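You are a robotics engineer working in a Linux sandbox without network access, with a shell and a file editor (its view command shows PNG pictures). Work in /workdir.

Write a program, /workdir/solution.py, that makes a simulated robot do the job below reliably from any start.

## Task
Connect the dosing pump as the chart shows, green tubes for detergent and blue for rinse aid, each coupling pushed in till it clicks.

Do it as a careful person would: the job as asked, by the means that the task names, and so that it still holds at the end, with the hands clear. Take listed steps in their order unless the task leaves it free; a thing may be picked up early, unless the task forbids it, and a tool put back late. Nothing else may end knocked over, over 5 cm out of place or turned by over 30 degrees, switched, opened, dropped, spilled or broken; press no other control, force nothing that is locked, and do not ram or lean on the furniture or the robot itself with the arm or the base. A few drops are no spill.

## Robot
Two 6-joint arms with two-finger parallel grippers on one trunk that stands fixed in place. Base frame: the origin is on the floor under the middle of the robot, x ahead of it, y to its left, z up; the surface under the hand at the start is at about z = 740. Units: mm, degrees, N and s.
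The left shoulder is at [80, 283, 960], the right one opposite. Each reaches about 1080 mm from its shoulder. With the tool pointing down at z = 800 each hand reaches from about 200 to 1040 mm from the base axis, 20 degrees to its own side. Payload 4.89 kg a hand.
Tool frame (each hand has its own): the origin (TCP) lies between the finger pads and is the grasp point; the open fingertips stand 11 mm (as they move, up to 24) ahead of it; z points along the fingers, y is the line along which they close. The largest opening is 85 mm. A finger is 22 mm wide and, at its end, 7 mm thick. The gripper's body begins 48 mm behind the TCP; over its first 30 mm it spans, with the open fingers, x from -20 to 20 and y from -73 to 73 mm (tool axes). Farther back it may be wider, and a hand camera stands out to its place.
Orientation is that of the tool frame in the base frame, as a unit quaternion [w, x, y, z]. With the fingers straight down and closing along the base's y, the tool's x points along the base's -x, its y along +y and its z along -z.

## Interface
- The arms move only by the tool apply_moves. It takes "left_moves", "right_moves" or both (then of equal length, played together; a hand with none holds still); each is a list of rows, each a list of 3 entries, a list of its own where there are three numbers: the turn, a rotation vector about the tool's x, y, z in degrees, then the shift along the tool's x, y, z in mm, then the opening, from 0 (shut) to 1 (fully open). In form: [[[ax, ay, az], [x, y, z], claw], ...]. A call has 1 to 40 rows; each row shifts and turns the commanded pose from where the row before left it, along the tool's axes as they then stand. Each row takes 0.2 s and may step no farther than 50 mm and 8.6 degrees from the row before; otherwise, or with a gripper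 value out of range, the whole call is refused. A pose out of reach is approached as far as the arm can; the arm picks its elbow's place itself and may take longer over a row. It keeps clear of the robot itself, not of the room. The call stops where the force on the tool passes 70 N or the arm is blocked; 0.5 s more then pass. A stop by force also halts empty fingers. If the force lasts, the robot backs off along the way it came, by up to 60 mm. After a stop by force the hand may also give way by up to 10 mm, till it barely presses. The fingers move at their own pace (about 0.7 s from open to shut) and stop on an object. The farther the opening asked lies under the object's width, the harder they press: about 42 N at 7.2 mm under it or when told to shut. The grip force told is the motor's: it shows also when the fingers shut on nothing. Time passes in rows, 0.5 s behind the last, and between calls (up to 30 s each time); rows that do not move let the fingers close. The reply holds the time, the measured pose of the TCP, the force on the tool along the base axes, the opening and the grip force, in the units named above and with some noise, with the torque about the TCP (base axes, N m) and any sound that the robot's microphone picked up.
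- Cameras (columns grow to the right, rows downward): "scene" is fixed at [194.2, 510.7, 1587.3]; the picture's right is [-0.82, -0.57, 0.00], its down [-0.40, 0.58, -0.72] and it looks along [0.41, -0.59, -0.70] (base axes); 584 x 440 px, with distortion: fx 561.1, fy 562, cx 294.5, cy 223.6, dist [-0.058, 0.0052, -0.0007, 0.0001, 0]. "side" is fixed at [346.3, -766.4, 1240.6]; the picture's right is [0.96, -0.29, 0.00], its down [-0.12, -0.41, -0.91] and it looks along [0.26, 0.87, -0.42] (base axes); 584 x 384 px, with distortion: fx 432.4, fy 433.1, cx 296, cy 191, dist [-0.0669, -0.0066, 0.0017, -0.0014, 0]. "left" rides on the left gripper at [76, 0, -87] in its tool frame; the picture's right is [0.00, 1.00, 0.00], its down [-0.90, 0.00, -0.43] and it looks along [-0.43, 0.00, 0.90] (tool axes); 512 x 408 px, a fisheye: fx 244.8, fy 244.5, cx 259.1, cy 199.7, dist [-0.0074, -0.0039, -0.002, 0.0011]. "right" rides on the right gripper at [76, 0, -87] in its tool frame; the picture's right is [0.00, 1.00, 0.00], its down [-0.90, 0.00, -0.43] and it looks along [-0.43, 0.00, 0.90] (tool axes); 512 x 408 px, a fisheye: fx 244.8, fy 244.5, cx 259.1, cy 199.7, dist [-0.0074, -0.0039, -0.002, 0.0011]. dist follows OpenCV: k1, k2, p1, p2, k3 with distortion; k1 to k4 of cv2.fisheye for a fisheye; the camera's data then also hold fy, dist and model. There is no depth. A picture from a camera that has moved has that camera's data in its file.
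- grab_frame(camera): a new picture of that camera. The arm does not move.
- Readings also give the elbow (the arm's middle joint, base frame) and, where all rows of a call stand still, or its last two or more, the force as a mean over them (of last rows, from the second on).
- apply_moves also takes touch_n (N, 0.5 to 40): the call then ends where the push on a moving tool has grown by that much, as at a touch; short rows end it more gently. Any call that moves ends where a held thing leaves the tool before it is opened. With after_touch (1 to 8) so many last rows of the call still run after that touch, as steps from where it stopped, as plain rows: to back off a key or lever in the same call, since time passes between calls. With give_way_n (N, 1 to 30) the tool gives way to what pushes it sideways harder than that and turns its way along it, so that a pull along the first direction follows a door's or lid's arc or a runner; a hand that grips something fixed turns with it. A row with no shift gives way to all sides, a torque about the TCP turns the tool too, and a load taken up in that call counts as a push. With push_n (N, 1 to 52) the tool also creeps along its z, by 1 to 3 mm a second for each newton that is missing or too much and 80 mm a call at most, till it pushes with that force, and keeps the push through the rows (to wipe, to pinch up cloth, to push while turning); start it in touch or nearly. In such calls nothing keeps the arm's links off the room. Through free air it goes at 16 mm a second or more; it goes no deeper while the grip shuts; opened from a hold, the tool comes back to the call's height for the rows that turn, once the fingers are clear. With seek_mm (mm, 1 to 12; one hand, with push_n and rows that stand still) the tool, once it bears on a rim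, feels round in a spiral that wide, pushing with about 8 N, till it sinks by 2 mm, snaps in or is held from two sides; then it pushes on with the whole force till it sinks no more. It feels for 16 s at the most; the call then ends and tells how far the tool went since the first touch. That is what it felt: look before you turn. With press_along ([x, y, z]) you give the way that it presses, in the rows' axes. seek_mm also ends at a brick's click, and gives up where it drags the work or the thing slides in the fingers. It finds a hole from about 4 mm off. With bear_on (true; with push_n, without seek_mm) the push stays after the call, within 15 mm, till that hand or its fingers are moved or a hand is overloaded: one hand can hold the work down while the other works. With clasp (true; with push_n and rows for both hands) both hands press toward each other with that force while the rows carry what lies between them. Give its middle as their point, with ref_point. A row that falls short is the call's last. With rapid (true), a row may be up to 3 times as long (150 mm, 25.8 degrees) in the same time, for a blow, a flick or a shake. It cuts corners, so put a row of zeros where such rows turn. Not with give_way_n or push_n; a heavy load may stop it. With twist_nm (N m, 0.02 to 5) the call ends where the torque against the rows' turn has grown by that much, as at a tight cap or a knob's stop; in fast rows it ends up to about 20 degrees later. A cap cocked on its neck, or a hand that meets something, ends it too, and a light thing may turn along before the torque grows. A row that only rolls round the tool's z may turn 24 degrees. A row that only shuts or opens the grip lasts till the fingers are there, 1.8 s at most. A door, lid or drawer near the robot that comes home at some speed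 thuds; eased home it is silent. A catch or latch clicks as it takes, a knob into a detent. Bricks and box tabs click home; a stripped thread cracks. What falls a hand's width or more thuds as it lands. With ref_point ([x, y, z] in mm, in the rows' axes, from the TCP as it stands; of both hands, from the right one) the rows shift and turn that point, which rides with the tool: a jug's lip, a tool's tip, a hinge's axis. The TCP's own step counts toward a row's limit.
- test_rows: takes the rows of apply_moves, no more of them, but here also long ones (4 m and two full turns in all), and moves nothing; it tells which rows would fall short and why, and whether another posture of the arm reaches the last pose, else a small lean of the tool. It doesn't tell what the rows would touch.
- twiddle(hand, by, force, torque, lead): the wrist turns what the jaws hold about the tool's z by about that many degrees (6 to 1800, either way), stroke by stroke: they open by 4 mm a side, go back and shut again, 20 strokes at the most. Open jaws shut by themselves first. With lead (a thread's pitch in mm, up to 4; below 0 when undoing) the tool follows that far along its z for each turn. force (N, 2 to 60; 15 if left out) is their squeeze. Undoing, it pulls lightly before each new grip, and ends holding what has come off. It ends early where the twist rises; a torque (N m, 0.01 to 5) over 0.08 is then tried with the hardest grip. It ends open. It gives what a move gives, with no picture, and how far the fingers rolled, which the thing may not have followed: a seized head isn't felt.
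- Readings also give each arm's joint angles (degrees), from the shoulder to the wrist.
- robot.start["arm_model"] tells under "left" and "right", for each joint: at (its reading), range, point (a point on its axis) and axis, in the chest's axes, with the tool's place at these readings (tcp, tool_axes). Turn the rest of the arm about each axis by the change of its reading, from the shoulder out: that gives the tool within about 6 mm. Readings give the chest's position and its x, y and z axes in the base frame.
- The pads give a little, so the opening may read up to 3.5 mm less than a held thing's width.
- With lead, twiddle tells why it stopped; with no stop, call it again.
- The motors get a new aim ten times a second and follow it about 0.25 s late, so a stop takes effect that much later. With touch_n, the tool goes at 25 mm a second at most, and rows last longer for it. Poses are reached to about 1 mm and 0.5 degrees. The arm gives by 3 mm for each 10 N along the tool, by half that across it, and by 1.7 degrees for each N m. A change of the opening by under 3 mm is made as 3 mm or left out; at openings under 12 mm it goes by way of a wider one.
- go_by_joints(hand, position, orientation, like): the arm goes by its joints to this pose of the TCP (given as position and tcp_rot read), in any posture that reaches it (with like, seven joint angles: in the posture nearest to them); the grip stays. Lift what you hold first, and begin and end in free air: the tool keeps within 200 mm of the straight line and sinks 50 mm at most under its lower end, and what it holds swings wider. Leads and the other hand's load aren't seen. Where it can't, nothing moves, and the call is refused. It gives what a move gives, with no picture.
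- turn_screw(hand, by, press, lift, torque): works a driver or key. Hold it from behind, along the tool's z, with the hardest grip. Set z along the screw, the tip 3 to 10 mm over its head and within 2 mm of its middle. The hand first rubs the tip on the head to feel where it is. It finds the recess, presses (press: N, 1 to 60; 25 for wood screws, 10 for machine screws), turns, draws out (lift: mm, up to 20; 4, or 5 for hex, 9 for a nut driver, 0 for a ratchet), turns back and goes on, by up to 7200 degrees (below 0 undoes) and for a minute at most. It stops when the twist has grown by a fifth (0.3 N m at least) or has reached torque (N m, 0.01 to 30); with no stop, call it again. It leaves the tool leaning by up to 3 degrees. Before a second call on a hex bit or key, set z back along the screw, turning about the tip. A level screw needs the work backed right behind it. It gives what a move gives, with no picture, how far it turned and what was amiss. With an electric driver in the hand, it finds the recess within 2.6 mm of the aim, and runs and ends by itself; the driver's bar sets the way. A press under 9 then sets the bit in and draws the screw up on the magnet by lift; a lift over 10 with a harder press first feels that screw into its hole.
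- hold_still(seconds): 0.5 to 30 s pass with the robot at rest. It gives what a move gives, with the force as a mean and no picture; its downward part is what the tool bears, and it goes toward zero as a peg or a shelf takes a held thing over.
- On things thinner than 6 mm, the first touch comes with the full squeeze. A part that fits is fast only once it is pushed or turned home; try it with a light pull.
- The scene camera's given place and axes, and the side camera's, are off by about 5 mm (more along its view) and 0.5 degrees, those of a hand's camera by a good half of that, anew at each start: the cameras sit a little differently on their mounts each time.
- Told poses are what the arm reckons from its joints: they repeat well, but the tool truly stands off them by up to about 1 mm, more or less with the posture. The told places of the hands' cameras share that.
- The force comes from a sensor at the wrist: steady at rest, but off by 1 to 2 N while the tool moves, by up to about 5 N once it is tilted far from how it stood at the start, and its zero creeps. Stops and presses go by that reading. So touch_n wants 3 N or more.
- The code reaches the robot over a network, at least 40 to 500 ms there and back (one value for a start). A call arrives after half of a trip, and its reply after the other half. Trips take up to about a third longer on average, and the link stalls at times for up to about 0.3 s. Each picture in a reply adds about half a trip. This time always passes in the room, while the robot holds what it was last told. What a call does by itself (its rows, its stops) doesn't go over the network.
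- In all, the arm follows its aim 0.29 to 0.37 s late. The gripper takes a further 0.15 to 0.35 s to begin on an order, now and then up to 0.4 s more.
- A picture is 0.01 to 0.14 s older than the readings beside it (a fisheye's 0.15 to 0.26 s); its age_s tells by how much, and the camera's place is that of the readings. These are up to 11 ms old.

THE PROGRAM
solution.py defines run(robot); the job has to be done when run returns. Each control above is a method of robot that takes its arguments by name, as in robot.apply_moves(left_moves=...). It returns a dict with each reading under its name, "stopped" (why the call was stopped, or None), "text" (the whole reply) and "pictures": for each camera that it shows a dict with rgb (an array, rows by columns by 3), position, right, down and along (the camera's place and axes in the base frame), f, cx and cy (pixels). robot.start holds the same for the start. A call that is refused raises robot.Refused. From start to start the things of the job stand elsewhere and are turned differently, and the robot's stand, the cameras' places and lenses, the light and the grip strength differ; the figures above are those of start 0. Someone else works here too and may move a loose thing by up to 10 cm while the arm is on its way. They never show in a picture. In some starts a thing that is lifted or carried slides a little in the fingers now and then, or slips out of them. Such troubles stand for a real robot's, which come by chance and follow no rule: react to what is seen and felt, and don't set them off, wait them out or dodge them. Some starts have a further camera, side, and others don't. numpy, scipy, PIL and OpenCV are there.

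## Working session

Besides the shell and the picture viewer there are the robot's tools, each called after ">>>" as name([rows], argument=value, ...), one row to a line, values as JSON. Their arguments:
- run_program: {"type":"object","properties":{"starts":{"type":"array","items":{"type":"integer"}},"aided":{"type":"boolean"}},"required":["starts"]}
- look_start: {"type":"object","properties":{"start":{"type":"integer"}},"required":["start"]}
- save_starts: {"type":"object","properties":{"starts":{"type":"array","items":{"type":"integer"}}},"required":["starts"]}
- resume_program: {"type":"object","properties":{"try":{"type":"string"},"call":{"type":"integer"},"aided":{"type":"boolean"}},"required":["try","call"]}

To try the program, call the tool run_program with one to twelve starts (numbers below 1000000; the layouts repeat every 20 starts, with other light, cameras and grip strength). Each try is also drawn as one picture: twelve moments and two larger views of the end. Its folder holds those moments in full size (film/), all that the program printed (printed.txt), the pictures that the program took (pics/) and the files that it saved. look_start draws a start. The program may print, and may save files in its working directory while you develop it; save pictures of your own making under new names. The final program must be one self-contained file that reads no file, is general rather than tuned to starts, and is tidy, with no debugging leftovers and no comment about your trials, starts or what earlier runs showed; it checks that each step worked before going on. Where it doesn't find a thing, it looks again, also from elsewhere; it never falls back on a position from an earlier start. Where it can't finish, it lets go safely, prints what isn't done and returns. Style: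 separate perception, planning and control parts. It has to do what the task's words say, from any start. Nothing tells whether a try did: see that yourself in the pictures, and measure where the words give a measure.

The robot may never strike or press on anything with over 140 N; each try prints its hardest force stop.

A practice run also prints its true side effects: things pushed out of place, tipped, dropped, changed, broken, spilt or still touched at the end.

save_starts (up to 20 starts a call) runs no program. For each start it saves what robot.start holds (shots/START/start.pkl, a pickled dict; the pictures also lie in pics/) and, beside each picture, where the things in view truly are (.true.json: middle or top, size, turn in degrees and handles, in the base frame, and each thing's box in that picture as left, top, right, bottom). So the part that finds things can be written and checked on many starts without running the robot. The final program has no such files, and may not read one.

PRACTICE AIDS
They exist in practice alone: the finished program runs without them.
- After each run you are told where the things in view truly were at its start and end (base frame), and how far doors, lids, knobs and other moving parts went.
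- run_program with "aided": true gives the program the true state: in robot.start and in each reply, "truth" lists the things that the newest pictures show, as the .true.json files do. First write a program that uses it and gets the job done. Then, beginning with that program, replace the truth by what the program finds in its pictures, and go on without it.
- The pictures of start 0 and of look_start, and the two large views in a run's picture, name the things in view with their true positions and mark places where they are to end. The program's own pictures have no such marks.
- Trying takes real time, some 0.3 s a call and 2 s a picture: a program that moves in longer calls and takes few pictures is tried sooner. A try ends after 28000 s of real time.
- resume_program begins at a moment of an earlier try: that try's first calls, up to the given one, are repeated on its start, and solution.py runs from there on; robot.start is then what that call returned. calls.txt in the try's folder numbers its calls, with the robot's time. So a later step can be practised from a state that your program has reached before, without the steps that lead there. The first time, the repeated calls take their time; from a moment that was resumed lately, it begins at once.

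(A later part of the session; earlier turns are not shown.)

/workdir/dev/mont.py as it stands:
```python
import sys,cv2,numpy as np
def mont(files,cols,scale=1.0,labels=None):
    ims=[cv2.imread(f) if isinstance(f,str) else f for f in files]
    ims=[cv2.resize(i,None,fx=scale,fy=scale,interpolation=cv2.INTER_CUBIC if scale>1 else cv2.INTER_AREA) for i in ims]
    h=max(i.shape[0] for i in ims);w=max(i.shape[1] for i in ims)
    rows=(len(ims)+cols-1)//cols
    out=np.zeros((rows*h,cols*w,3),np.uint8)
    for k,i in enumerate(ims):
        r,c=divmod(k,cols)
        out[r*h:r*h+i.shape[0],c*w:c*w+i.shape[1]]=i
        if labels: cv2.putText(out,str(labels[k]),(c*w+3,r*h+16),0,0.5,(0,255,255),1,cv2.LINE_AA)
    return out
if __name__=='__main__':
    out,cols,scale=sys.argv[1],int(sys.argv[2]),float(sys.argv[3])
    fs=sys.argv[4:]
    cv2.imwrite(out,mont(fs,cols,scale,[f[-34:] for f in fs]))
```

View /workdir/view/a.png

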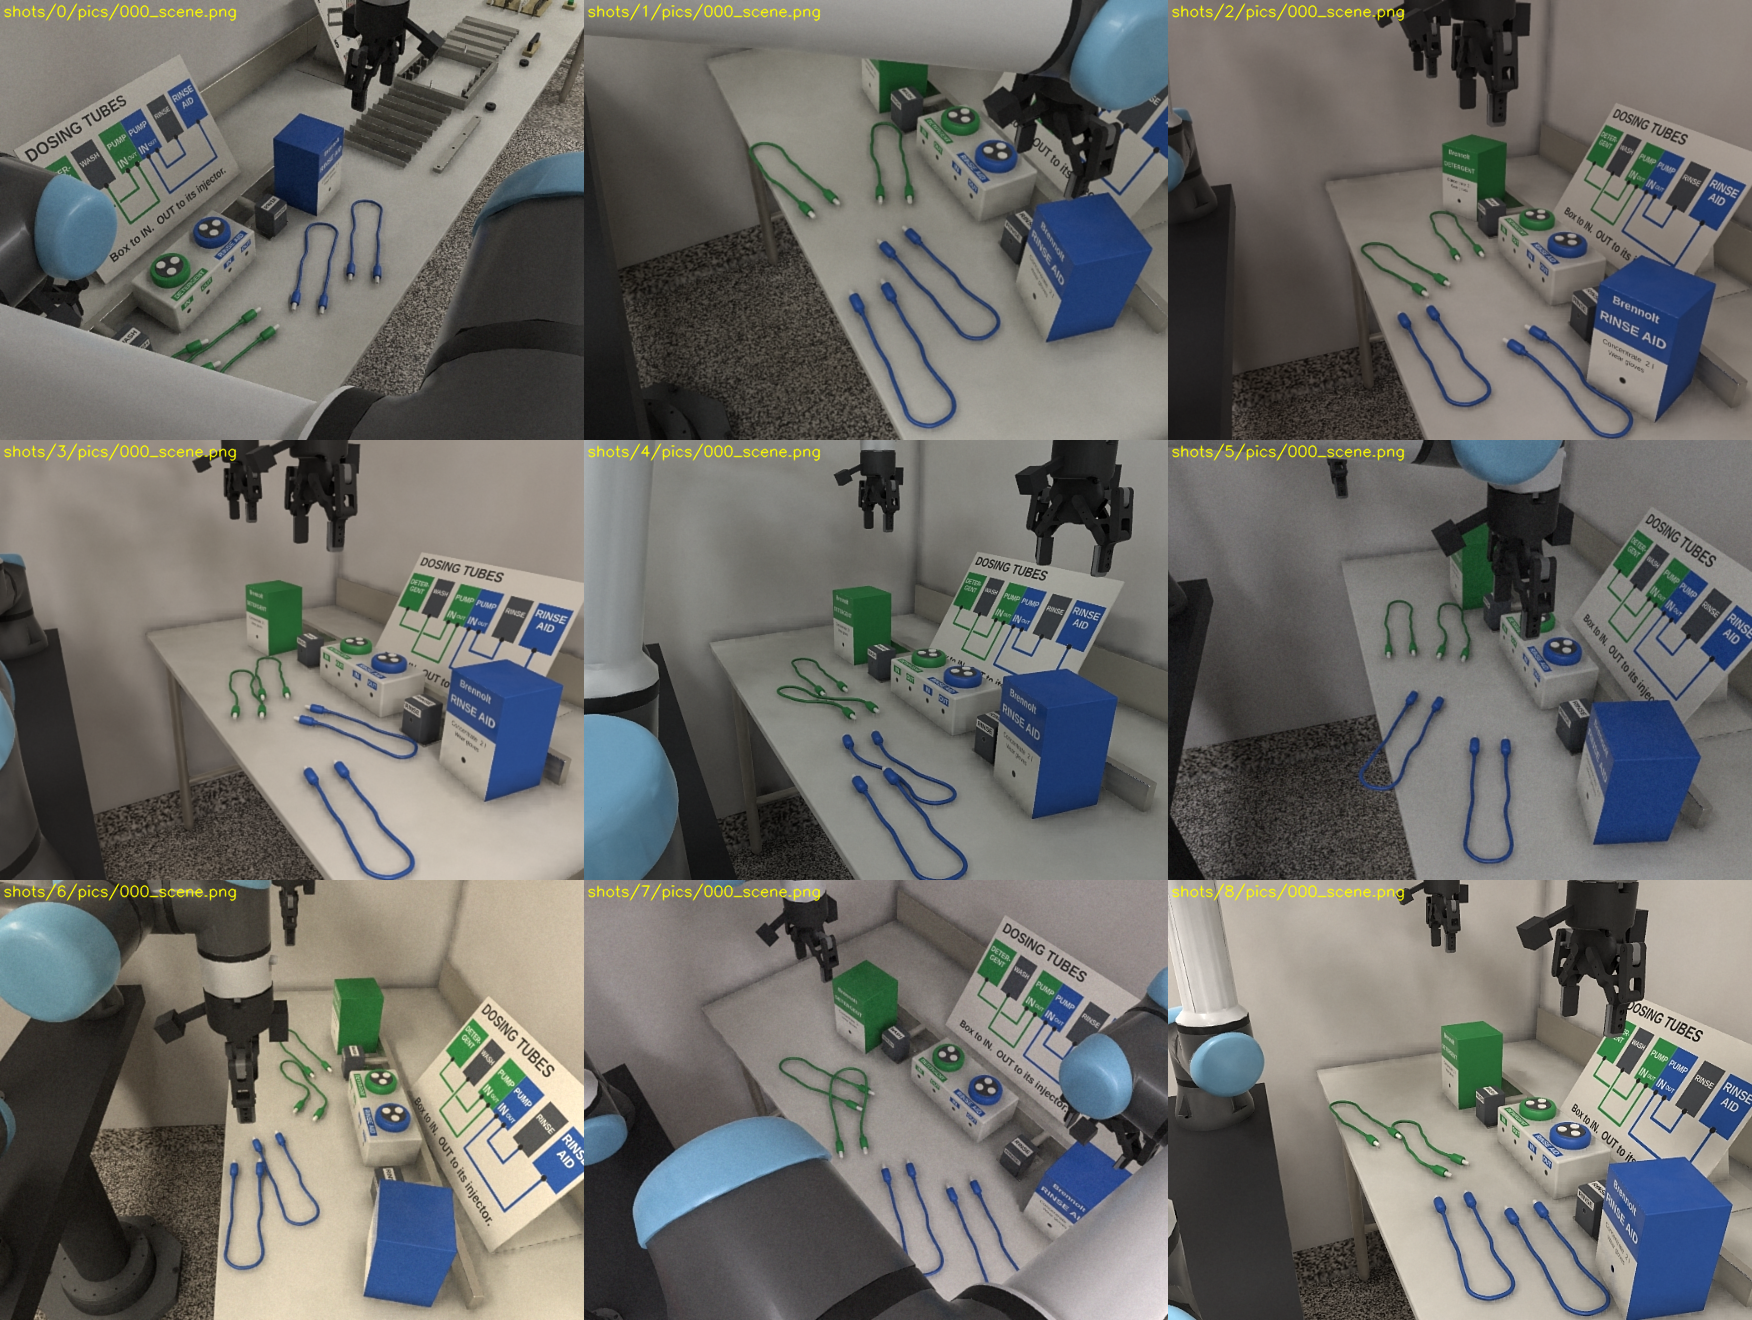

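View /workdir/view/b.png

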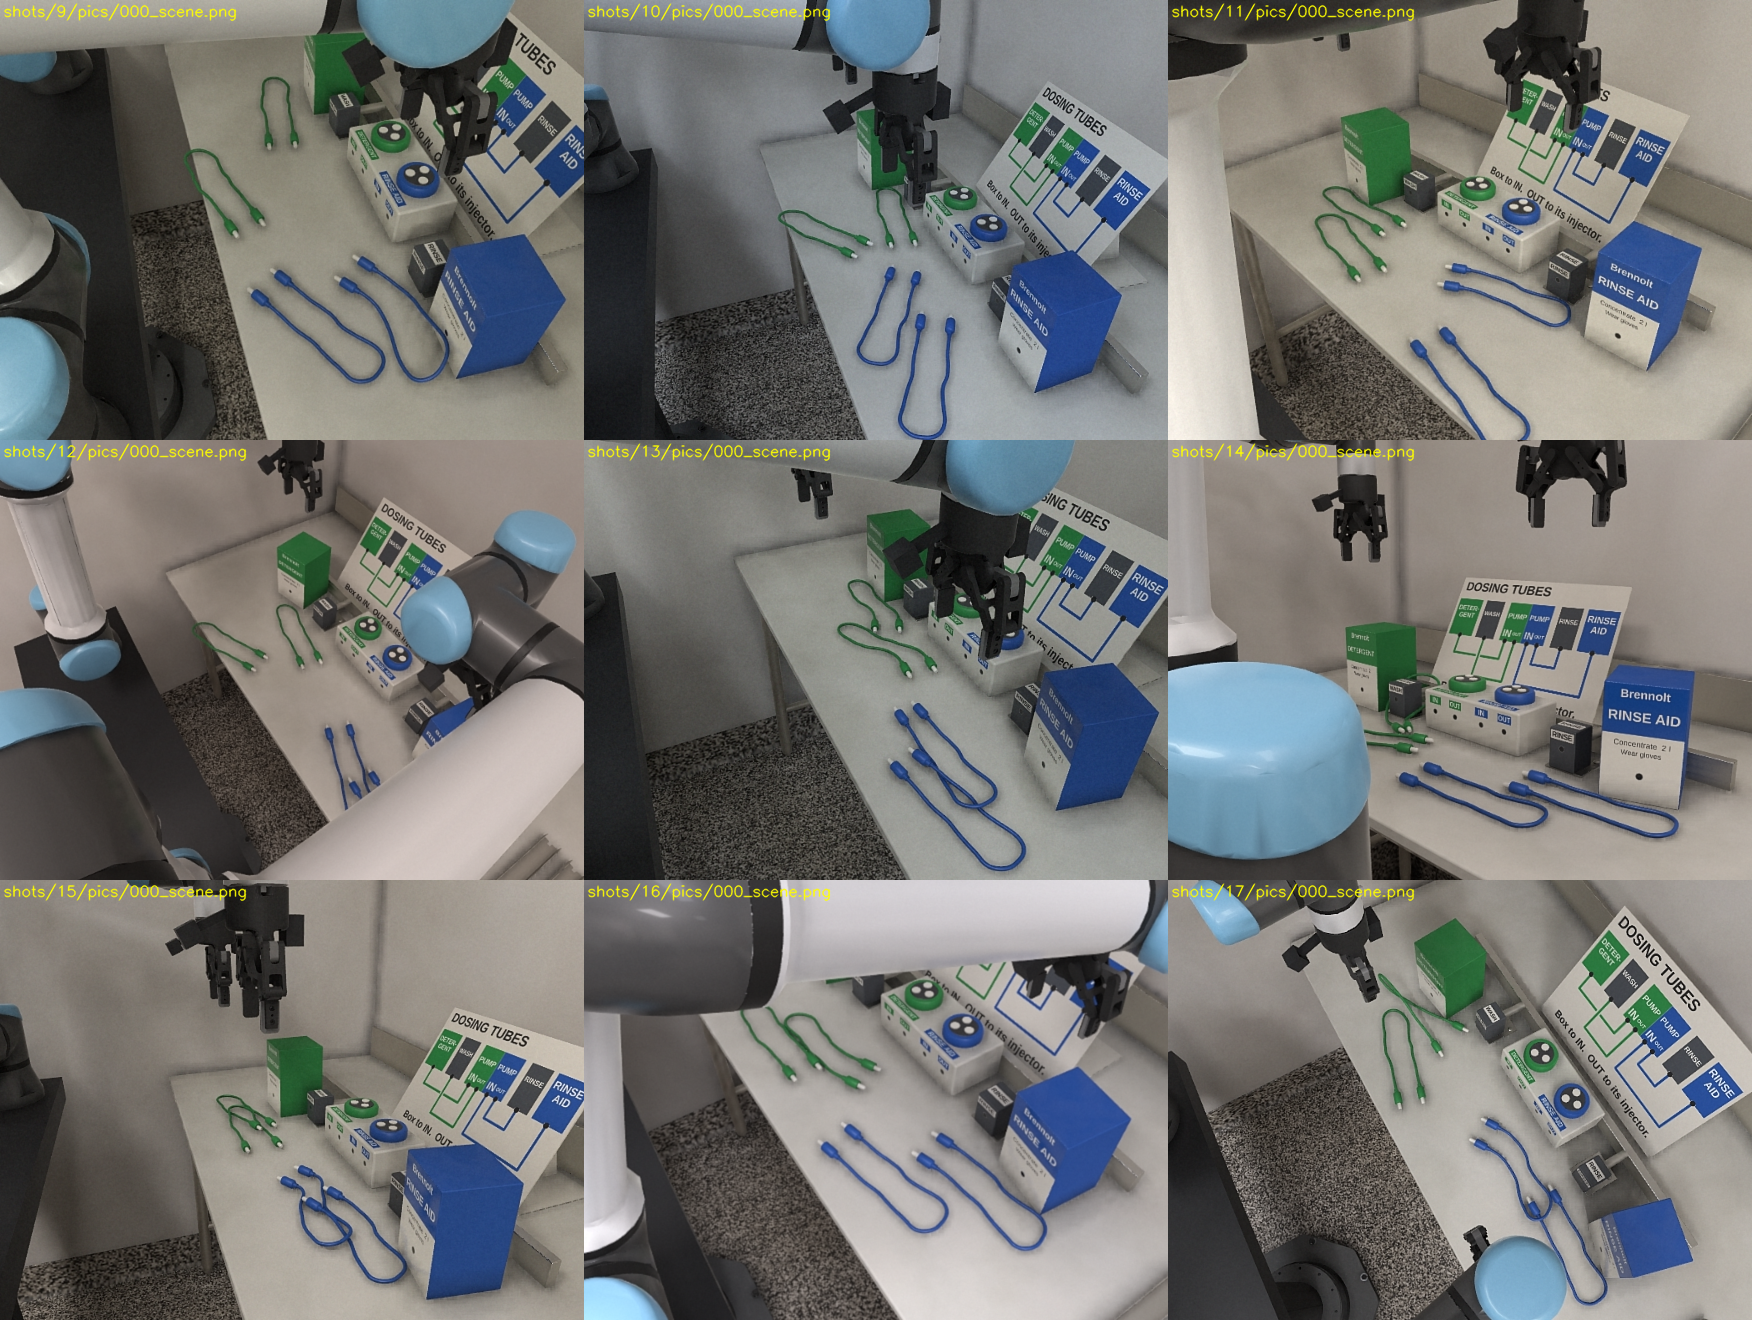

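View /workdir/view/c.png

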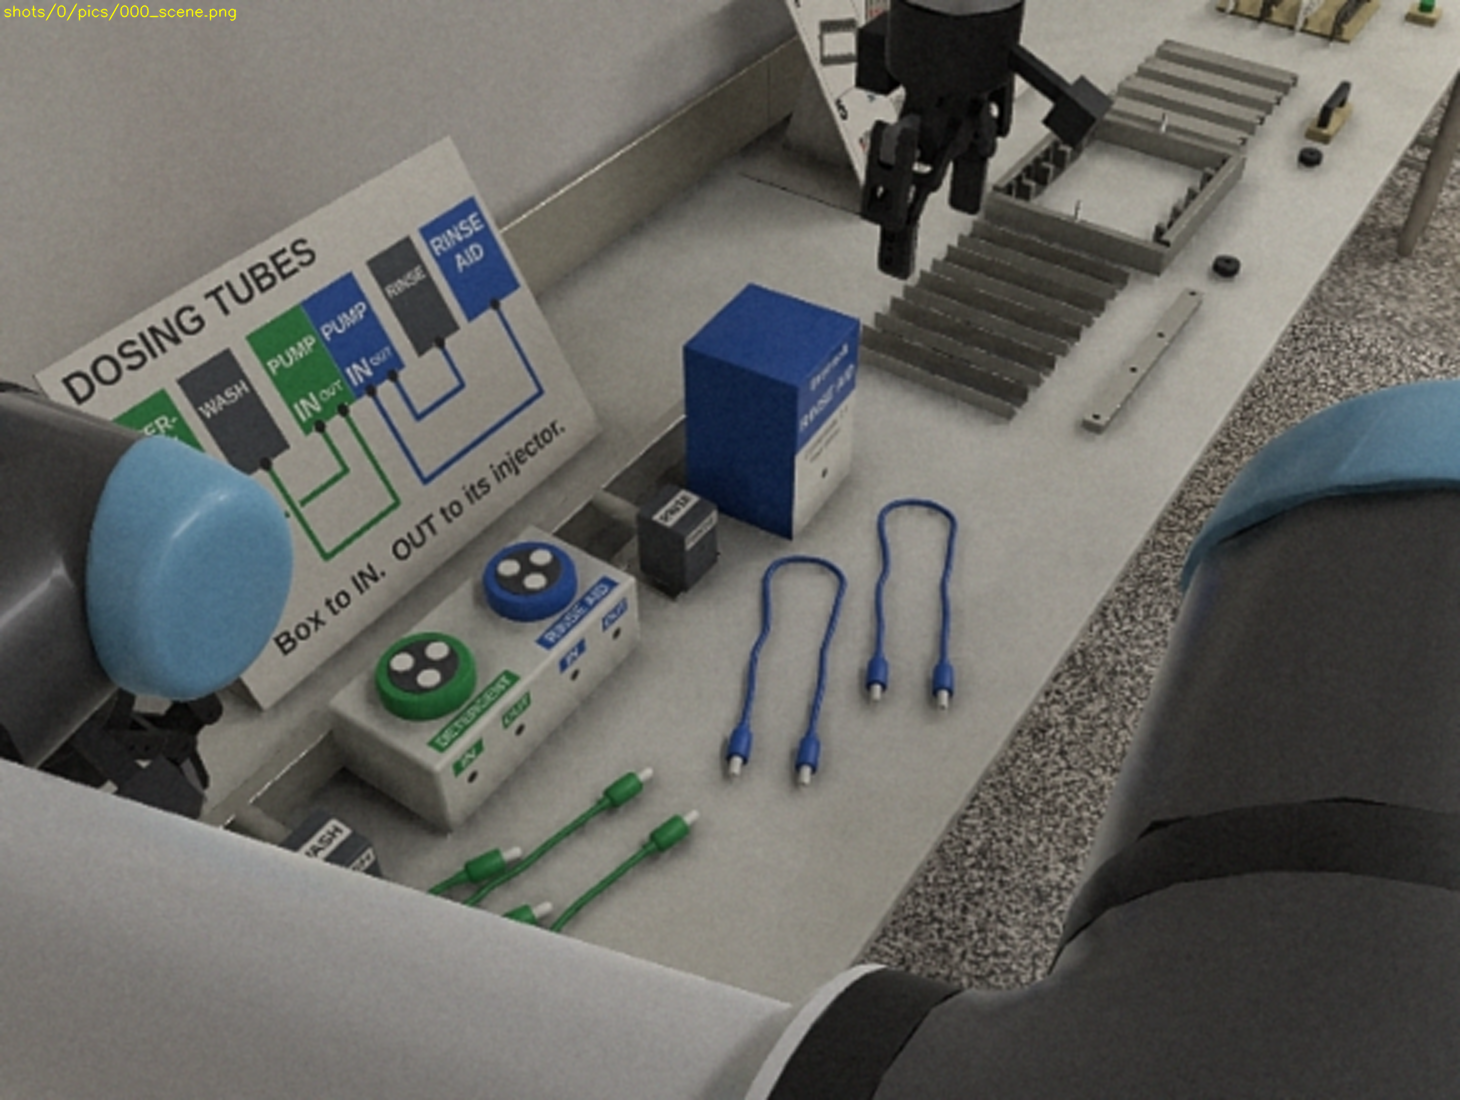

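```bash
cd /workdir; python3 - <<'E'
import json,glob,pickle,numpy as np
for s in range(20):
    st=pickle.load(open(f'shots/{s}/start.pkl','rb'))
    print('START',s,'L',st['left_position'],st['left_tcp_rot'],'R',st['right_position'],st['right_tcp_rot'],'chest',st['chest position'],list(st['pictures']), 'f',st['pictures']['left']['f'],st['pictures']['right']['f'])
    t=json.load(open(f'shots/{s}/pics/000_right.true.json'))['things']
    out=[]
    for o in t:
        if 'tube' in o['name']: continue
        out.append(f"{o['name'][:1]}{o['name'].split()[-1][:1]}{[int(v) for v in o['centre']]}"+(f"{o['size']}y{o['yaw']}" if 'box' in o['name'] else ''))
    print('   ',' '.join(out))
E
python3 dev/mont.py view/a.png 4 0.9 shots/{1,2,3,4,5,6,7,8,9,10,11,12}/pics/000_right.png
```

```text
START 0 L [643.9, 370.4, 1036.3] [-0.001, -0.001, 1.0, 0.0] R [524.7, -196.8, 1127.2] [0.001, -0.001, 1.0, 0.002] chest [0.1, -0.0, 960.0] ['scene', 'right', 'left', 'side'] f 244.8 244.8
    gc[558, 55, 748] gc[609, 43, 748] gc[601, 172, 748] gc[648, 150, 748] bc[464, -178, 748] bc[510, -154, 748] bc[513, -56, 748] bc[561, -34, 748] db[706, 389, 825][110.0, 109.0, 170.0]y-74.0 rb[711, -305, 825][110.0, 109.0, 170.0]y-86.0
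START 1 L [623.6, 123.6, 1029.5] [0.0, 0.0, 1.0, 0.0] R [679.9, -360.4, 1018.8] [0.0, -0.001, 1.0, -0.001] chest [-0.1, 0.2, 960.0] ['scene', 'right', 'left', 'side'] f 244.8 244.8
    gc[485, -32, 748] gc[536, -21, 748] gc[618, -50, 748] gc[665, -72, 748] bc[482, -250, 748] bc[534, -252, 748] bc[570, -174, 748] bc[621, -165, 748] rb[761, -386, 825][110.0, 109.0, 170.0]y-102.0 db[789, 237, 825][110.0, 109.0, 170.0]y-95.0 sb[715, -634, 749] sb[715, -696, 749]
START 2 L [592.9, 262.3, 1096.0] [0.0, 0.0, 1.0, 0.0] R [519.3, -211.2, 1124.7] [0.001, 0.0, 1.0, 0.0] chest [-0.0, 0.2, 960.0] ['scene', 'right', 'left', 'side'] f 244.8 244.8
    gc[489, -8, 748] gc[537, 10, 748] gc[595, 94, 748] gc[647, 92, 748] bc[437, -87, 748] bc[489, -83, 748] bc[580, -217, 748] bc[629, -198, 748] db[724, 310, 825][110.0, 109.0, 170.0]y-62.0 rb[716, -349, 825][110.0, 109.0, 170.0]y-67.0
START 3 L [546.5, 126.6, 1102.9] [0.0, 0.0, 1.0, 0.0] R [499.3, -254.6, 1099.3] [0.0, 0.0, 1.0, 0.0] chest [0.1, -0.1, 959.8] ['scene', 'right', 'left', 'side'] f 244.8 244.8
    gc[449, -38, 748] gc[496, -61, 748] gc[529, 11, 748] gc[577, -7, 748] bc[474, -289, 748] bc[526, -297, 748] bc[554, -132, 748] bc[595, -101, 748] db[691, 285, 825][110.0, 109.0, 170.0]y-82.0 rb[730, -412, 825][110.0, 109.0, 170.0]y-97.0
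START 4 L [628.0, 272.9, 1079.9] [0.0, 0.0, 1.0, 0.0] R [627.8, -264.2, 1075.8] [0.0, 0.001, 1.0, 0.0] chest [0.1, 0.1, 960.2] ['scene', 'right', 'left', 'side'] f 244.8 244.8
    gc[462, 76, 748] gc[513, 79, 748] gc[451, 203, 748] gc[503, 202, 748] bc[377, -145, 748] bc[429, -148, 748] bc[415, -20, 748] bc[465, -32, 748] rb[617, -281, 825][110.0, 109.0, 170.0]y-101.0 db[639, 383, 825][110.0, 109.0, 170.0]y-87.0 sb[565, -534, 749]
START 5 L [501.9, 251.0, 1081.9] [0.0, -0.001, 1.0, 0.001] R [660.5, -236.3, 1057.0] [0.0, 0.0, 1.0, 0.0] chest [0.0, -0.1, 959.9] ['scene', 'right', 'left', 'side'] f 244.8 244.8
    gc[555, 181, 748] gc[606, 173, 748] gc[661, 146, 748] gc[707, 122, 748] bc[571, 14, 748] bc[614, -17, 748] bc[646, -139, 748] bc[695, -157, 748] rb[813, -328, 825][110.0, 109.0, 170.0]y-104.0 db[811, 366, 825][110.0, 109.0, 170.0]y-90.0 sb[765, -534, 749]
START 6 L [607.8, 197.1, 1085.8] [0.001, 0.0, 1.0, 0.0] R [524.6, -335.2, 1083.0] [0.001, -0.002, 1.0, 0.0] chest [-0.0, 0.2, 960.0] ['scene', 'right', 'left', 'side'] f 244.8 244.8
    gc[619, 4, 748] gc[662, -24, 748] gc[655, 135, 748] gc[703, 156, 748] bc[475, -176, 748] bc[527, -177, 748] bc[521, -111, 748] bc[571, -96, 748] db[791, 271, 825][110.0, 109.0, 170.0]y-88.0 rb[757, -415, 825][110.0, 109.0, 170.0]y-104.0
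START 7 L [550.6, 287.5, 1050.9] [0.0, 0.0, 1.0, 0.0] R [674.6, -289.0, 1022.8] [0.0, 0.0, 1.0, 0.0] chest [0.1, 0.0, 960.0] ['scene', 'right', 'left', 'side'] f 244.8 244.8
    gc[447, 85, 748] gc[493, 61, 748] gc[535, 159, 748] gc[584, 178, 748] bc[486, -25, 748] bc[534, -46, 748] bc[563, -139, 748] bc[612, -157, 748] rb[704, -306, 825][110.0, 109.0, 170.0]y-86.0 db[702, 333, 825][110.0, 109.0, 170.0]y-84.0 sb[665, -534, 749] sb[665, -596, 749]
START 8 L [569.4, 437.1, 1099.3] [0.0, 0.001, 1.0, 0.0] R [538.8, -154.7, 1100.3] [0.0, 0.0, 1.0, 0.0] chest [0.0, 0.1, 959.8] ['scene', 'right', 'left', 'side'] f 244.8 244.8
    gc[351, 276, 748] gc[401, 291, 748] gc[441, 116, 748] gc[486, 142, 748] bc[404, 23, 748] bc[456, 17, 748] bc[501, -50, 748] bc[553, -53, 748] db[624, 410, 825][110.0, 109.0, 170.0]y-90.0 rb[607, -254, 825][110.0, 109.0, 170.0]y-104.0
START 9 L [643.0, 226.9, 1068.1] [0.001, 0.0, 1.0, 0.0] R [513.0, -333.0, 1121.0] [0.0, 0.0, 1.0, 0.0] chest [-0.0, -0.0, 959.9] ['scene', 'right', 'left', 'side'] f 244.8 244.8
    gc[334, -76, 748] gc[384, -63, 748] gc[454, 128, 748] gc[505, 118, 748] bc[344, -227, 748] bc[389, -201, 748] bc[485, -244, 748] bc[528, -214, 749] db[630, 239, 825][110.0, 109.0, 170.0]y-96.0 rb[639, -389, 825][110.0, 109.0, 170.0]y-94.0
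START 10 L [602.0, 147.4, 1072.4] [-0.001, 0.0, 1.0, 0.0] R [555.2, -265.0, 1057.6] [0.0, 0.0, 1.0, 0.0] chest [-0.0, -0.2, 960.1] ['scene', 'right', 'left', 'side'] f 244.8 244.8
    gc[643, -3, 748] gc[694, -13, 748] gc[548, -11, 748] gc[591, 17, 748] bc[606, -101, 748] bc[648, -131, 748] bc[609, -238, 748] bc[653, -265, 748] db[734, 273, 825][110.0, 109.0, 170.0]y-90.0 rb[768, -378, 825][110.0, 109.0, 170.0]y-91.0
START 11 L [548.6, 380.0, 1099.4] [0.0, 0.0, 1.0, 0.0] R [545.4, -129.3, 1108.5] [0.0, 0.0, 1.0, 0.0] chest [0.1, -0.0, 959.8] ['scene', 'right', 'left', 'side'] f 244.8 244.8
    gc[416, 164, 748] gc[467, 155, 748] gc[530, 250, 748] gc[582, 247, 748] bc[386, -55, 748] bc[437, -64, 748] bc[521, 21, 748] bc[565, 49, 748] db[640, 395, 825][110.0, 109.0, 170.0]y-99.0 rb[657, -261, 825][110.0, 109.0, 170.0]y-84.0
START 12 L [626.3, 316.9, 1102.5] [0.0, -0.001, 1.0, 0.0] R [542.7, -252.8, 1087.2] [0.0, 0.0, 1.0, 0.0] chest [0.0, -0.1, 960.0] ['scene', 'right', 'left', 'side'] f 244.8 244.8
    gc[398, 197, 748] gc[446, 216, 748] gc[522, 137, 748] gc[573, 126, 748] bc[435, -215, 748] bc[486, -219, 748] bc[465, -77, 748] bc[513, -96, 748] rb[646, -281, 825][110.0, 109.0, 170.0]y-95.0 db[681, 369, 825][110.0, 109.0, 170.0]y-77.0 sb[615, -534, 749]
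START 13 L [535.0, 169.0, 1028.6] [0.0, -0.001, 1.0, 0.0] R [551.7, -296.9, 1041.0] [0.0, 0.0, 1.0, 0.0] chest [0.0, 0.1, 960.1] ['scene', 'right', 'left', 'side'] f 244.8 244.8
    gc[640, -5, 748] gc[692, -11, 748] gc[650, 158, 748] gc[697, 138, 748] bc[515, -220, 748] bc[557, -212, 748] bc[572, -117, 748] bc[609, -116, 748] rb[752, -340, 825][110.0, 109.0, 170.0]y-103.0 db[773, 301, 825][110.0, 109.0, 170.0]y-93.0 sb[715, -584, 749]
START 14 L [617.8, 252.2, 1064.1] [0.0, 0.0, 1.0, 0.0] R [561.0, -267.0, 1121.7] [0.0, 0.0, 1.0, 0.0] chest [0.1, 0.0, 959.9] ['scene', 'right', 'left', 'side'] f 244.8 244.8
    gc[530, 21, 748] gc[579, 38, 748] gc[585, 110, 749] gc[605, 104, 748] bc[449, -77, 748] bc[501, -73, 748] bc[537, -216, 748] bc[589, -210, 748] db[692, 291, 825][110.0, 109.0, 170.0]y-90.0 rb[678, -339, 825][110.0, 109.0, 170.0]y-71.0
START 15 L [535.5, 165.5, 1052.7] [0.0, 0.0, 1.0, 0.0] R [516.0, -217.7, 1093.3] [-0.001, 0.0, 1.0, 0.0] chest [0.0, 0.2, 960.1] ['scene', 'right', 'left', 'side'] f 244.8 244.8
    gc[607, 190, 748] gc[646, 195, 748] gc[560, 94, 748] gc[630, 93, 748] bc[600, -69, 748] bc[644, -41, 748] bc[619, -151, 748] bc[667, -130, 748] db[734, 284, 825][110.0, 109.0, 170.0]y-89.0 rb[748, -356, 825][110.0, 109.0, 170.0]y-100.0
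START 16 L [670.5, 234.5, 1051.9] [-0.001, -0.001, 1.0, 0.0] R [674.6, -323.9, 1025.0] [0.0, 0.0, 1.0, 0.0] chest [0.1, 0.0, 960.1] ['scene', 'right', 'left', 'side'] f 244.8 244.8
    gc[426, 17, 748] gc[478, 19, 748] gc[512, -67, 748] gc[559, -46, 748] bc[402, -169, 748] bc[453, -158, 748] bc[520, -270, 748] bc[570, -255, 748] rb[669, -394, 825][110.0, 109.0, 170.0]y-96.0 db[678, 256, 825][110.0, 109.0, 170.0]y-104.0 sb[615, -634, 749]
START 17 L [571.1, 341.5, 1052.1] [-0.001, 0.0, 1.0, 0.0] R [527.1, -189.5, 1040.6] [-0.001, 0.0, 1.0, 0.001] chest [0.0, 0.0, 960.0] ['scene', 'right', 'left', 'side'] f 244.8 244.8
    gc[550, 227, 748] gc[601, 214, 748] gc[684, 294, 750] gc[756, 318, 748] bc[655, 52, 748] bc[699, 79, 748] bc[684, -116, 748] bc[736, -117, 748] db[786, 413, 825][110.0, 109.0, 170.0]y-83.0 rb[801, -267, 825][110.0, 109.0, 170.0]y-106.0
START 18 L [663.8, 248.5, 1045.9] [0.0, 0.0, 1.0, 0.0] R [501.6, -336.3, 1032.4] [0.0, 0.0, 1.0, 0.0] chest [-0.0, -0.0, 960.0] ['scene', 'right', 'left', 'side'] f 244.8 244.8
    gc[463, -28, 748] gc[512, -10, 748] gc[501, 95, 748] gc[551, 108, 748] bc[422, -229, 748] bc[472, -247, 748] bc[439, -141, 748] bc[486, -165, 748] db[661, 256, 825][110.0, 109.0, 170.0]y-61.0 rb[646, -416, 825][110.0, 109.0, 170.0]y-94.0 sb[615, -634, 749]
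START 19 L [547.8, 119.7, 1055.7] [0.001, 0.0, 1.0, -0.001] R [679.4, -417.5, 1029.5] [0.0, 0.0, 1.0, 0.0] chest [0.1, -0.2, 960.0] ['scene', 'right', 'left', 'side'] f 244.8 244.8
    gc[696, -68, 748] gc[740, -40, 748] gc[695, 99, 748] gc[747, 92, 748] bc[574, -116, 748] bc[620, -139, 748] bc[686, -251, 748] bc[728, -220, 748] rb[797, -408, 825][110.0, 109.0, 170.0]y-97.0 sb[765, -634, 749] db[836, 288, 825][110.0, 109.0, 170.0]y-84.0 sb[765, -696, 749]
```

View /workdir/view/a.png

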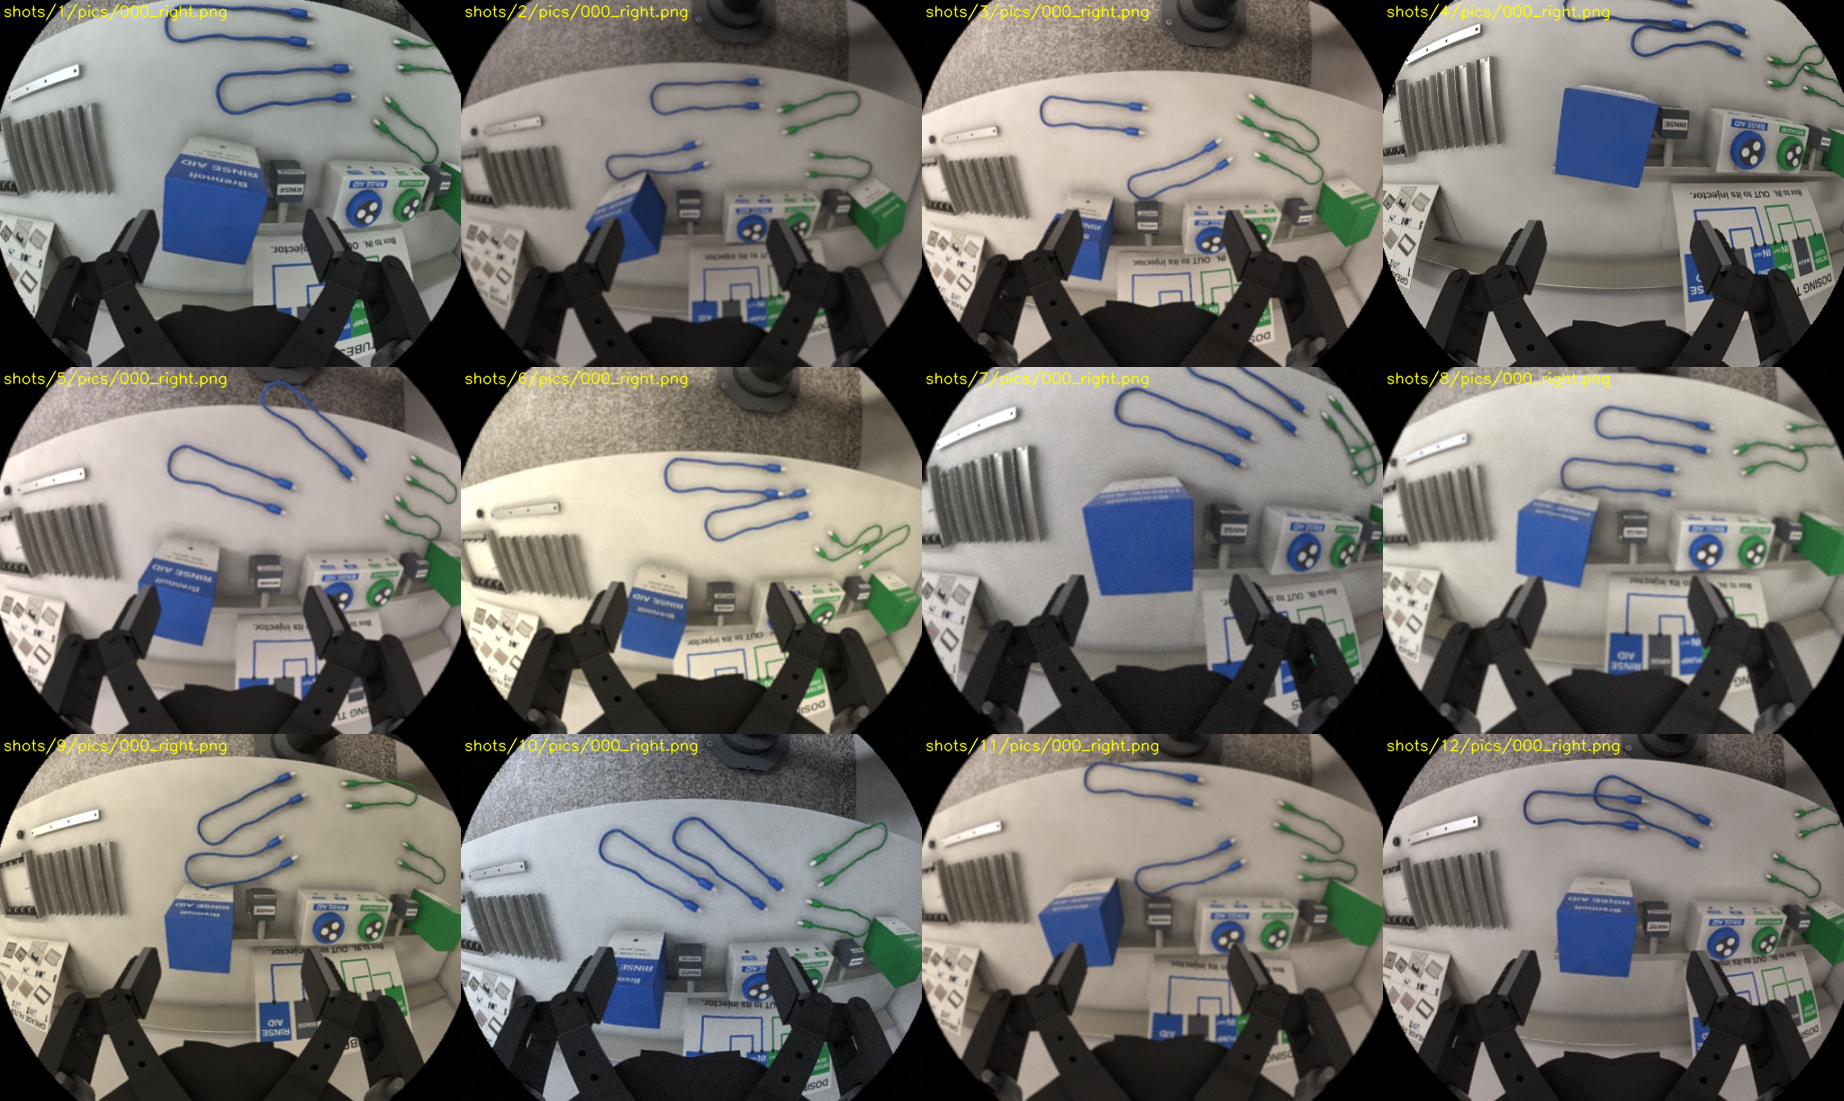

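```bash
cd /workdir; cat > dev/base.py <<'E'
import math, pickle, time
import numpy as np, cv2
from scipy.spatial.transform import Rotation as Rot

TABLE=740.
def unit(v):
    v=np.asarray(v,float); return v/np.linalg.norm(v)
def quat_R(q):
    return Rot.from_quat([q[1],q[2],q[3],q[0]]).as_matrix()
def tool_R(heading,tilt,flip=False):
    """heading deg: the way the tool leans toward; tilt from straight down; camera behind unless flip"""
    h,t=np.radians([heading,tilt])
    f=np.array([np.cos(h),np.sin(h),0]);up=np.array([0,0,1.])
    z=f*np.sin(t)-up*np.cos(t); x=-f*np.cos(t)-up*np.sin(t)
    if flip: x=-x
    return np.column_stack([x,np.cross(z,x),z])
class Dev:
    def __init__(s,robot):
        s.r=robot; s.last=dict(robot.start); s.claw={'left':1.,'right':1.}; s.n=0; s.log=[]
    def upd(s,rep):
        s.last.update(rep); return rep
    def pose(s,h):
        return np.array(s.last[h+'_position'],float),quat_R(s.last[h+'_tcp_rot'])
    def rows(s,p,R,p1,R1,claw,step=45,turn=8):
        rv=Rot.from_matrix(R.T@R1).as_rotvec()
        n=max(1,math.ceil(np.linalg.norm(p1-p)/step),math.ceil(np.degrees(np.linalg.norm(rv))/turn))
        out=[]
        for i in range(n):
            Ri=R@Rot.from_rotvec(rv*i/n).as_matrix()
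            out.append([np.degrees(rv/n).tolist(),(Ri.T@(p1-p)/n).tolist(),float(claw)])
        return out
    def go(s,h,p1,R1=None,claw=None,step=45,turn=8,**kw):
        p,R=s.pose(h)
        if claw is not None: s.claw[h]=claw
        rows=s.rows(p,R,np.array(p1,float),R if R1 is None else R1,s.claw[h],step,turn)
        for i in range(0,len(rows),40):
            rep=s.upd(s.r.apply_moves(**{h+'_moves':rows[i:i+40]},**kw))
            if rep['stopped']: print('STOPPED',rep['stopped']);break
        return rep
    def grip(s,h,claw):
        s.claw[h]=claw
        return s.upd(s.r.apply_moves(**{h+'_moves':[[[0,0,0],[0,0,0],claw]]}))
    def snap(s,cam,tag=''):
        rep=s.upd(s.r.grab_frame(camera=cam))
        pic=rep['pictures'][cam]
        d=dict(pic=pic,tag=tag,cam=cam,state={k:v for k,v in s.last.items() if k not in('pictures','arm_model')})
        pickle.dump(d,open(f'snap{s.n:03d}.pkl','wb')); s.n+=1
        return pic
E
cat > dev/e1.py <<'E'
def run(robot):
    d=Dev(robot)
    print([a for a in dir(robot) if not a.startswith('_')])
    T=robot.start['truth']; print(type(T), T if not isinstance(T,dict) else T.keys())
    rep=d.go('right',[480,-150,1050],tool_R(0,0))
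    print(rep.keys(), list(rep['pictures'])); print(rep['text'])
    d.snap('right')
    rep=d.go('left',[450,300,1050],tool_R(0,0))
    d.snap('left')
    # close looks at ports (start 3)
    for y in (-400,-270,-150,-80,-20,50):
        d.go('right',[600,y,830],tool_R(0,25))
        d.snap('right')
    rep=d.go('right',[620,-100,800],tool_R(0,25)); d.snap('right')
    rep=d.go('right',[650,-100,790],tool_R(0,25)); d.snap('right'); d.snap('side'); d.snap('scene')
    print(rep['text'])
    d.go('right',[500,-200,900],tool_R(0,0))
    d.go('right',[474,-289,830],tool_R(90,0)); d.snap('right')
    d.go('right',[474,-289,790],tool_R(90,0)); d.snap('right'); d.snap('side')
    d.go('right',[474,-289,790],tool_R(0,0)); d.snap('right')
    d.grip('right',0.4); d.snap('right')
    d.grip('right',0.); rep=d.snap('right'); print(d.last['text'])
    r=robot.test_rows(right_moves=[[[0,0,0],[0,0,-900],1]]); print(r)
E
cat dev/base.py dev/e1.py > solution.py
```

```text
(no output)
```

>>> run_program(starts=[3], aided=true)

```text
start 3: the program ran to its end; ended at 37 s after 35 calls; force stops 0; side effects: none; picture: runs/002_start3/film.png
truly, at the start (base frame, mm): green dosing tube middle [511.0, 71.0, 744.0]; green coupling middle [449.0, -38.0, 748.0], turned -174.0 degrees; green coupling middle [496.0, -61.0, 748.0], turned -49.0 degrees; green dosing tube middle [598.0, 121.0, 744.0]; green coupling middle [529.0, 11.0, 748.0], turned 169.0 degrees; green coupling middle [577.0, -7.0, 748.0], turned -139.0 degrees; blue dosing tube middle [482.0, -419.0, 744.0]; blue coupling middle [474.0, -289.0, 748.0], turned -169.0 degrees; blue coupling middle [526.0, -297.0, 748.0], turned -155.0 degrees; blue dosing tube middle [634.0, -227.0,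 744.0]; blue coupling middle [554.0, -132.0, 748.0], turned -107.0 degrees; blue coupling middle [595.0, -101.0, 748.0], turned -98.0 degrees; detergent box middle [691.0, 285.0, 825.0], turned -82.0 degrees; rinse aid box middle [730.0, -412.0, 825.0], turned -97.0 degrees
truly, at the end (base frame, mm): green dosing tube middle [511.0, 71.0, 744.0]; green coupling middle [449.0, -38.0, 748.0], turned -174.0 degrees; green coupling middle [496.0, -61.0, 748.0], turned -49.0 degrees; green dosing tube middle [598.0, 121.0, 744.0]; green coupling middle [529.0, 11.0, 748.0], turned 169.0 degrees; green coupling middle [577.0, -7.0, 748.0], turned -139.0 degrees; blue dosing tube middle [482.0, -419.0, 744.0]; blue coupling middle [474.0, -289.0, 748.0], turned -169.0 degrees; blue coupling middle [526.0, -297.0, 748.0], turned -155.0 degrees; blue dosing tube middle [634.0, -227.0, 744.0]; blue coupling middle [554.0, -132.0, 748.0], turned -107.0 degrees; blue coupling middle [595.0, -101.0, 748.0], turned -98.0 degrees; rinse aid box middle [730.0, -412.0, 825.0], turned -97.0 degrees; detergent box middle [691.0, 285.0, 825.0], turned -82.0 degrees; steel baffle middle [665.0, -634.0, 749.0], turned -90.0 degrees
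int 3 at its end (1 is at the shoulder); short by 217.0 mm and 0.0 degrees; no clear posture reaches the last pose from here)', 'truth': [{'name': 'green dosing tube', 'centre': [511.0, 71.0, 744.0], 'corners': [[459.0, -17.0, 748.0], [506.0, -40.0, 748.0], [553.0, 155.0, 743.0], [524.0, 163.0, 743.0]], 'top_z': 748.0}, {'name': 'green coupling', 'centre': [449.0, -38.0, 748.0], 'size': [16.0, 16.0, 48.0], 'yaw': -174.0, 'tilt': 90, 'foot_top_z': [740.0, 756.0]}, {'name': 'green coupling', 'centre': [496.0, -61.0, 748.0], 'size': [16.0, 16.0, 48.0], 'yaw': -49.0, 'tilt': 90, 'foot_top_z': [740.0, 756.0]}, {'name': 'green dosing tube', 'centre': [598.0, 121.0, 744.0], 'corners': [[537.0, 33.0, 748.0], [586.0, 15.0, 748.0], [646.0, 198.0, 743.0], [612.0, 211.0, 743.0]], 'top_z': 748.0}, {'name': 'green coupling', 'centre': [529.0, 11.0, 748.0], 'size': [16.0, 16.0, 48.0], 'yaw': 169.0, 'tilt': 90, 'foot_top_z': [740.0, 756.0]}, {'name': 'green coupling', 'centre': [577.0, -7.0, 748.0], 'size': [16.0, 16.0, 48.0], 'yaw': -139.0, 'tilt': 90, 'foot_top_z': [740.0, 756.0]}, {'name': 'blue dosing tube', 'centre': [482.0, -419.0, 744.0], 'corners': [[443.0, -491.0, 743.0], [491.0, -505.0, 743.0], [522.0, -320.0, 748.0], [471.0, -312.0, 748.0]], 'top_z': 748.0}, {'name': 'blue coupling', 'centre': [474.0, -289.0, 748.0], 'size': [16.0, 16.0, 48.0], 'yaw': -169.0, 'tilt': 90, 'foot_top_z': [740.0, 756.0]}, {'name': 'blue coupling', 'centre': [526.0, -297.0, 748.0], 'size': [16.0, 16.0, 48.0], 'yaw': -155.0, 'tilt': 90, 'foot_top_z': [740.0, 756.0]}, {'name': 'blue dosing tube', 'centre': [634.0, -227.0, 744.0], 'corners': [[567.0, -150.0, 748.0], [641.0, -314.0, 743.0], [685.0, -291.0, 743.0], [609.0, -119.0, 748.0]], 'top_z': 748.0}, {'name': 'blue coupling', 'centre': [554.0, -132.0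, 748.0], 'size': [16.0, 16.0, 48.0], 'yaw': -107.0, 'tilt': 90, 'foot_top_z': [740.0, 756.0]}, {'name': 'blue coupling', 'centre': [595.0, -101.0, 748.0], 'size': [16.0, 16.0, 48.0], 'yaw': -98.0, 'tilt': 90, 'foot_top_z': [740.0, 756.0]}, {'name': 'rinse aid box', 'centre': [730.0, -412.0, 825.0], 'size': [110.0, 109.0, 170.0], 'yaw': -97.0, 'tilt': 0, 'foot_top_z': [740.0, 910.0]}, {'name': 'detergent box', 'centre': [691.0, 285.0, 825.0], 'size': [110.0, 109.0, 170.0], 'yaw': -82.0, 'tilt': 0, 'foot_top_z': [740.0, 910.0]}, {'name': 'steel baffle', 'centre': [665.0, -634.0, 749.0], 'size': [36.0, 190.0, 18.0], 'yaw': -90.0, 'tilt': 0, 'foot_top_z': [740.0, 758.0]}], 'pictures': {}}
```

```bash
cd /workdir; ls -R runs/002_start3 | head -80; cut -c1-400 runs/002_start3/printed.txt | head -70; cut -c1-200 runs/002_start3/calls.txt | head -40
```

```text
runs/002_start3:
calls.txt
film
film.png
pics
printed.txt
snap000.pkl
snap001.pkl
snap002.pkl
snap003.pkl
snap004.pkl
snap005.pkl
snap006.pkl
snap007.pkl
snap008.pkl
snap009.pkl
snap010.pkl
snap011.pkl
snap012.pkl
snap013.pkl
snap014.pkl
snap015.pkl
snap016.pkl
snap017.pkl
solution.py

runs/002_start3/film:
00_0s.png
01_6s.png
02_6s.png
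03_13s.png
04_19s.png
05_19s.png
06_21s.png
07_21s.png
08_27s.png
09_32s.png
10_32s.png
11_37s.png

runs/002_start3/pics:
000_left.json
000_left.png
000_right.json
000_right.png
000_scene.json
000_scene.png
000_side.json
000_side.png
002_right.json
002_right.png
004_left.json
004_left.png
007_right.json
007_right.png
009_right.json
009_right.png
011_right.json
011_right.png
014_right.json
014_right.png
016_right.json
016_right.png
018_right.json
018_right.png
021_right.json
021_right.png
023_right.json
023_right.png
024_side.json
024_side.png
025_scene.json
025_scene.png
029_right.json
029_right.png
031_right.json
031_right.png
032_side.json
032_side.png
035_right.json
['Refused', 'start']
<class 'list'> [{'name': 'green dosing tube', 'centre': [511.0, 71.0, 744.0], 'corners': [[459.0, -17.0, 748.0], [506.0, -40.0, 748.0], [553.0, 155.0, 743.0], [524.0, 163.0, 743.0]], 'top_z': 748.0}, {'name': 'green coupling', 'centre': [449.0, -38.0, 748.0], 'size': [16.0, 16.0, 48.0], 'yaw': -174.0, 'tilt': 90, 'foot_top_z': [740.0, 756.0]}, {'name': 'green coupling', 'centre': [496.0, -61.0, 74
dict_keys(['stopped', 'text', 'clock', 'left_position', 'left_tcp_rot', 'left_ft_force', 'left_torque', 'left_gripper_width', 'left_gripper_force', 'left_joint angles', 'left_elbow', 'right_position', 'right_tcp_rot', 'right_ft_force', 'right_torque', 'right_gripper_width', 'right_gripper_force', 'right_joint angles', 'right_elbow', "right joints allow a turn about the tool's z of", 'chest positio
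clock: 1.4
left_position: [546.4, 126.6, 1103.0]
left_tcp_rot: [0.0, 0.0, 1.0, 0.0]
left_ft_force: [0.2, 0.0, 0.1]
left_torque: [0.0, 0.03, 0.0]
left_gripper_width: 85.2
left_gripper_force: 0.1
left_joint angles: [17.5, 8.4, 0.0, 86.8, 95.2, 90.0, 17.5]
left_elbow: [116.9, 395.0, 1380.0]
right_position: [480.0, -150.0, 1050.2]
right_tcp_rot: [0.0, 0.0, 1.0, -0.002]
right_ft_force: [0.1, -0.2, -0.2]
right_torque: [0.05, -0.01, 0.0]
right_gripper_width: 85.2
right_gripper_force: 0.1
right_joint angles: [17.3, 0.1, 0.0, 103.6, 103.6, 90.2, 17.3]
right_elbow: [58.9, -412.9, 1384.9]
right joints allow a turn about the tool's z of: [150.0, -190.0]
chest position: [0.0, -0.1, 959.8]
chest axes: [[1.0, 0.0, 0.0001], [0.0, 1.0, 0.0], [-0.0001, 0.0, 1.0]]
clock: 20.3
left_position: [450.1, 299.8, 1049.3]
left_tcp_rot: [0.0, 0.0, 1.0, 0.0]
left_ft_force: [0.0, -0.5, -0.1]
left_torque: [0.07, 0.01, 0.0]
left_gripper_width: 85.2
left_gripper_force: 0.0
left_joint angles: [-2.0, -13.3, 0.0, 115.4, 102.1, 90.0, -2.0]
left_elbow: [-37.9, 410.0, 1373.8]
right_position: [650.0, -100.0, 789.4]
right_tcp_rot: [0.215, 0.002, 0.977, 0.004]
right_ft_force: [-0.3, -0.3, -0.3]
right_torque: [0.03, -0.06, 0.01]
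right_gripper_width: 85.2
right_gripper_force: 0.1
right_joint angles: [19.8, 37.7, 0.0, 108.9, 170.2, 97.8, 18.3]
right_elbow: [302.0, -324.9, 1295.9]
right joints allow a turn about the tool's z of: [150.0, -190.0]
chest position: [0.1, -0.1, 959.8]
chest axes: [[1.0, 0.0, -0.0001], [0.0, 1.0, 0.0], [0.0001, 0.0, 1.0]]
taken
{'stopped': None, 'text': 'right hand would fall short: row 1 (row 1: joint 3 at its end (1 is at the shoulder); short by 217.0 mm and 0.0 degrees; no clear posture reaches the last pose from here)', 'right hand would fall short': 'row 1 (row 1: joint 3 at its end (1 is at the shoulder); short by 217.0 mm and 0.0 degrees; no clear posture reaches the last pose from here)', 'truth': [{'name': 'gree
1 1.4 s apply_moves
2 1.6 s grab_frame
3 3.6 s apply_moves
4 3.8 s grab_frame
5 6.4 s apply_moves
6 6.7 s grab_frame
7 8.3 s apply_moves
8 8.5 s grab_frame
9 11.0 s apply_moves
10 11.2 s grab_frame
11 12.6 s apply_moves
12 12.8 s grab_frame
13 14.2 s apply_moves
14 14.5 s grab_frame
15 15.8 s apply_moves
16 16.1 s grab_frame
17 18.9 s apply_moves
18 19.1 s grab_frame
19 20.3 s apply_moves
20 20.5 s grab_frame
21 20.9 s grab_frame
22 21.3 s grab_frame
23 23.3 s apply_moves
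24 26.5 s apply_moves
25 26.8 s grab_frame
26 28.0 s apply_moves
27 28.2 s grab_frame
28 28.6 s grab_frame
29 32.0 s apply_moves
30 32.2 s grab_frame
31 34.0 s apply_moves
32 34.3 s grab_frame
33 35.9 s apply_moves
34 36.1 s grab_frame
35 36.5 s test_rows
```

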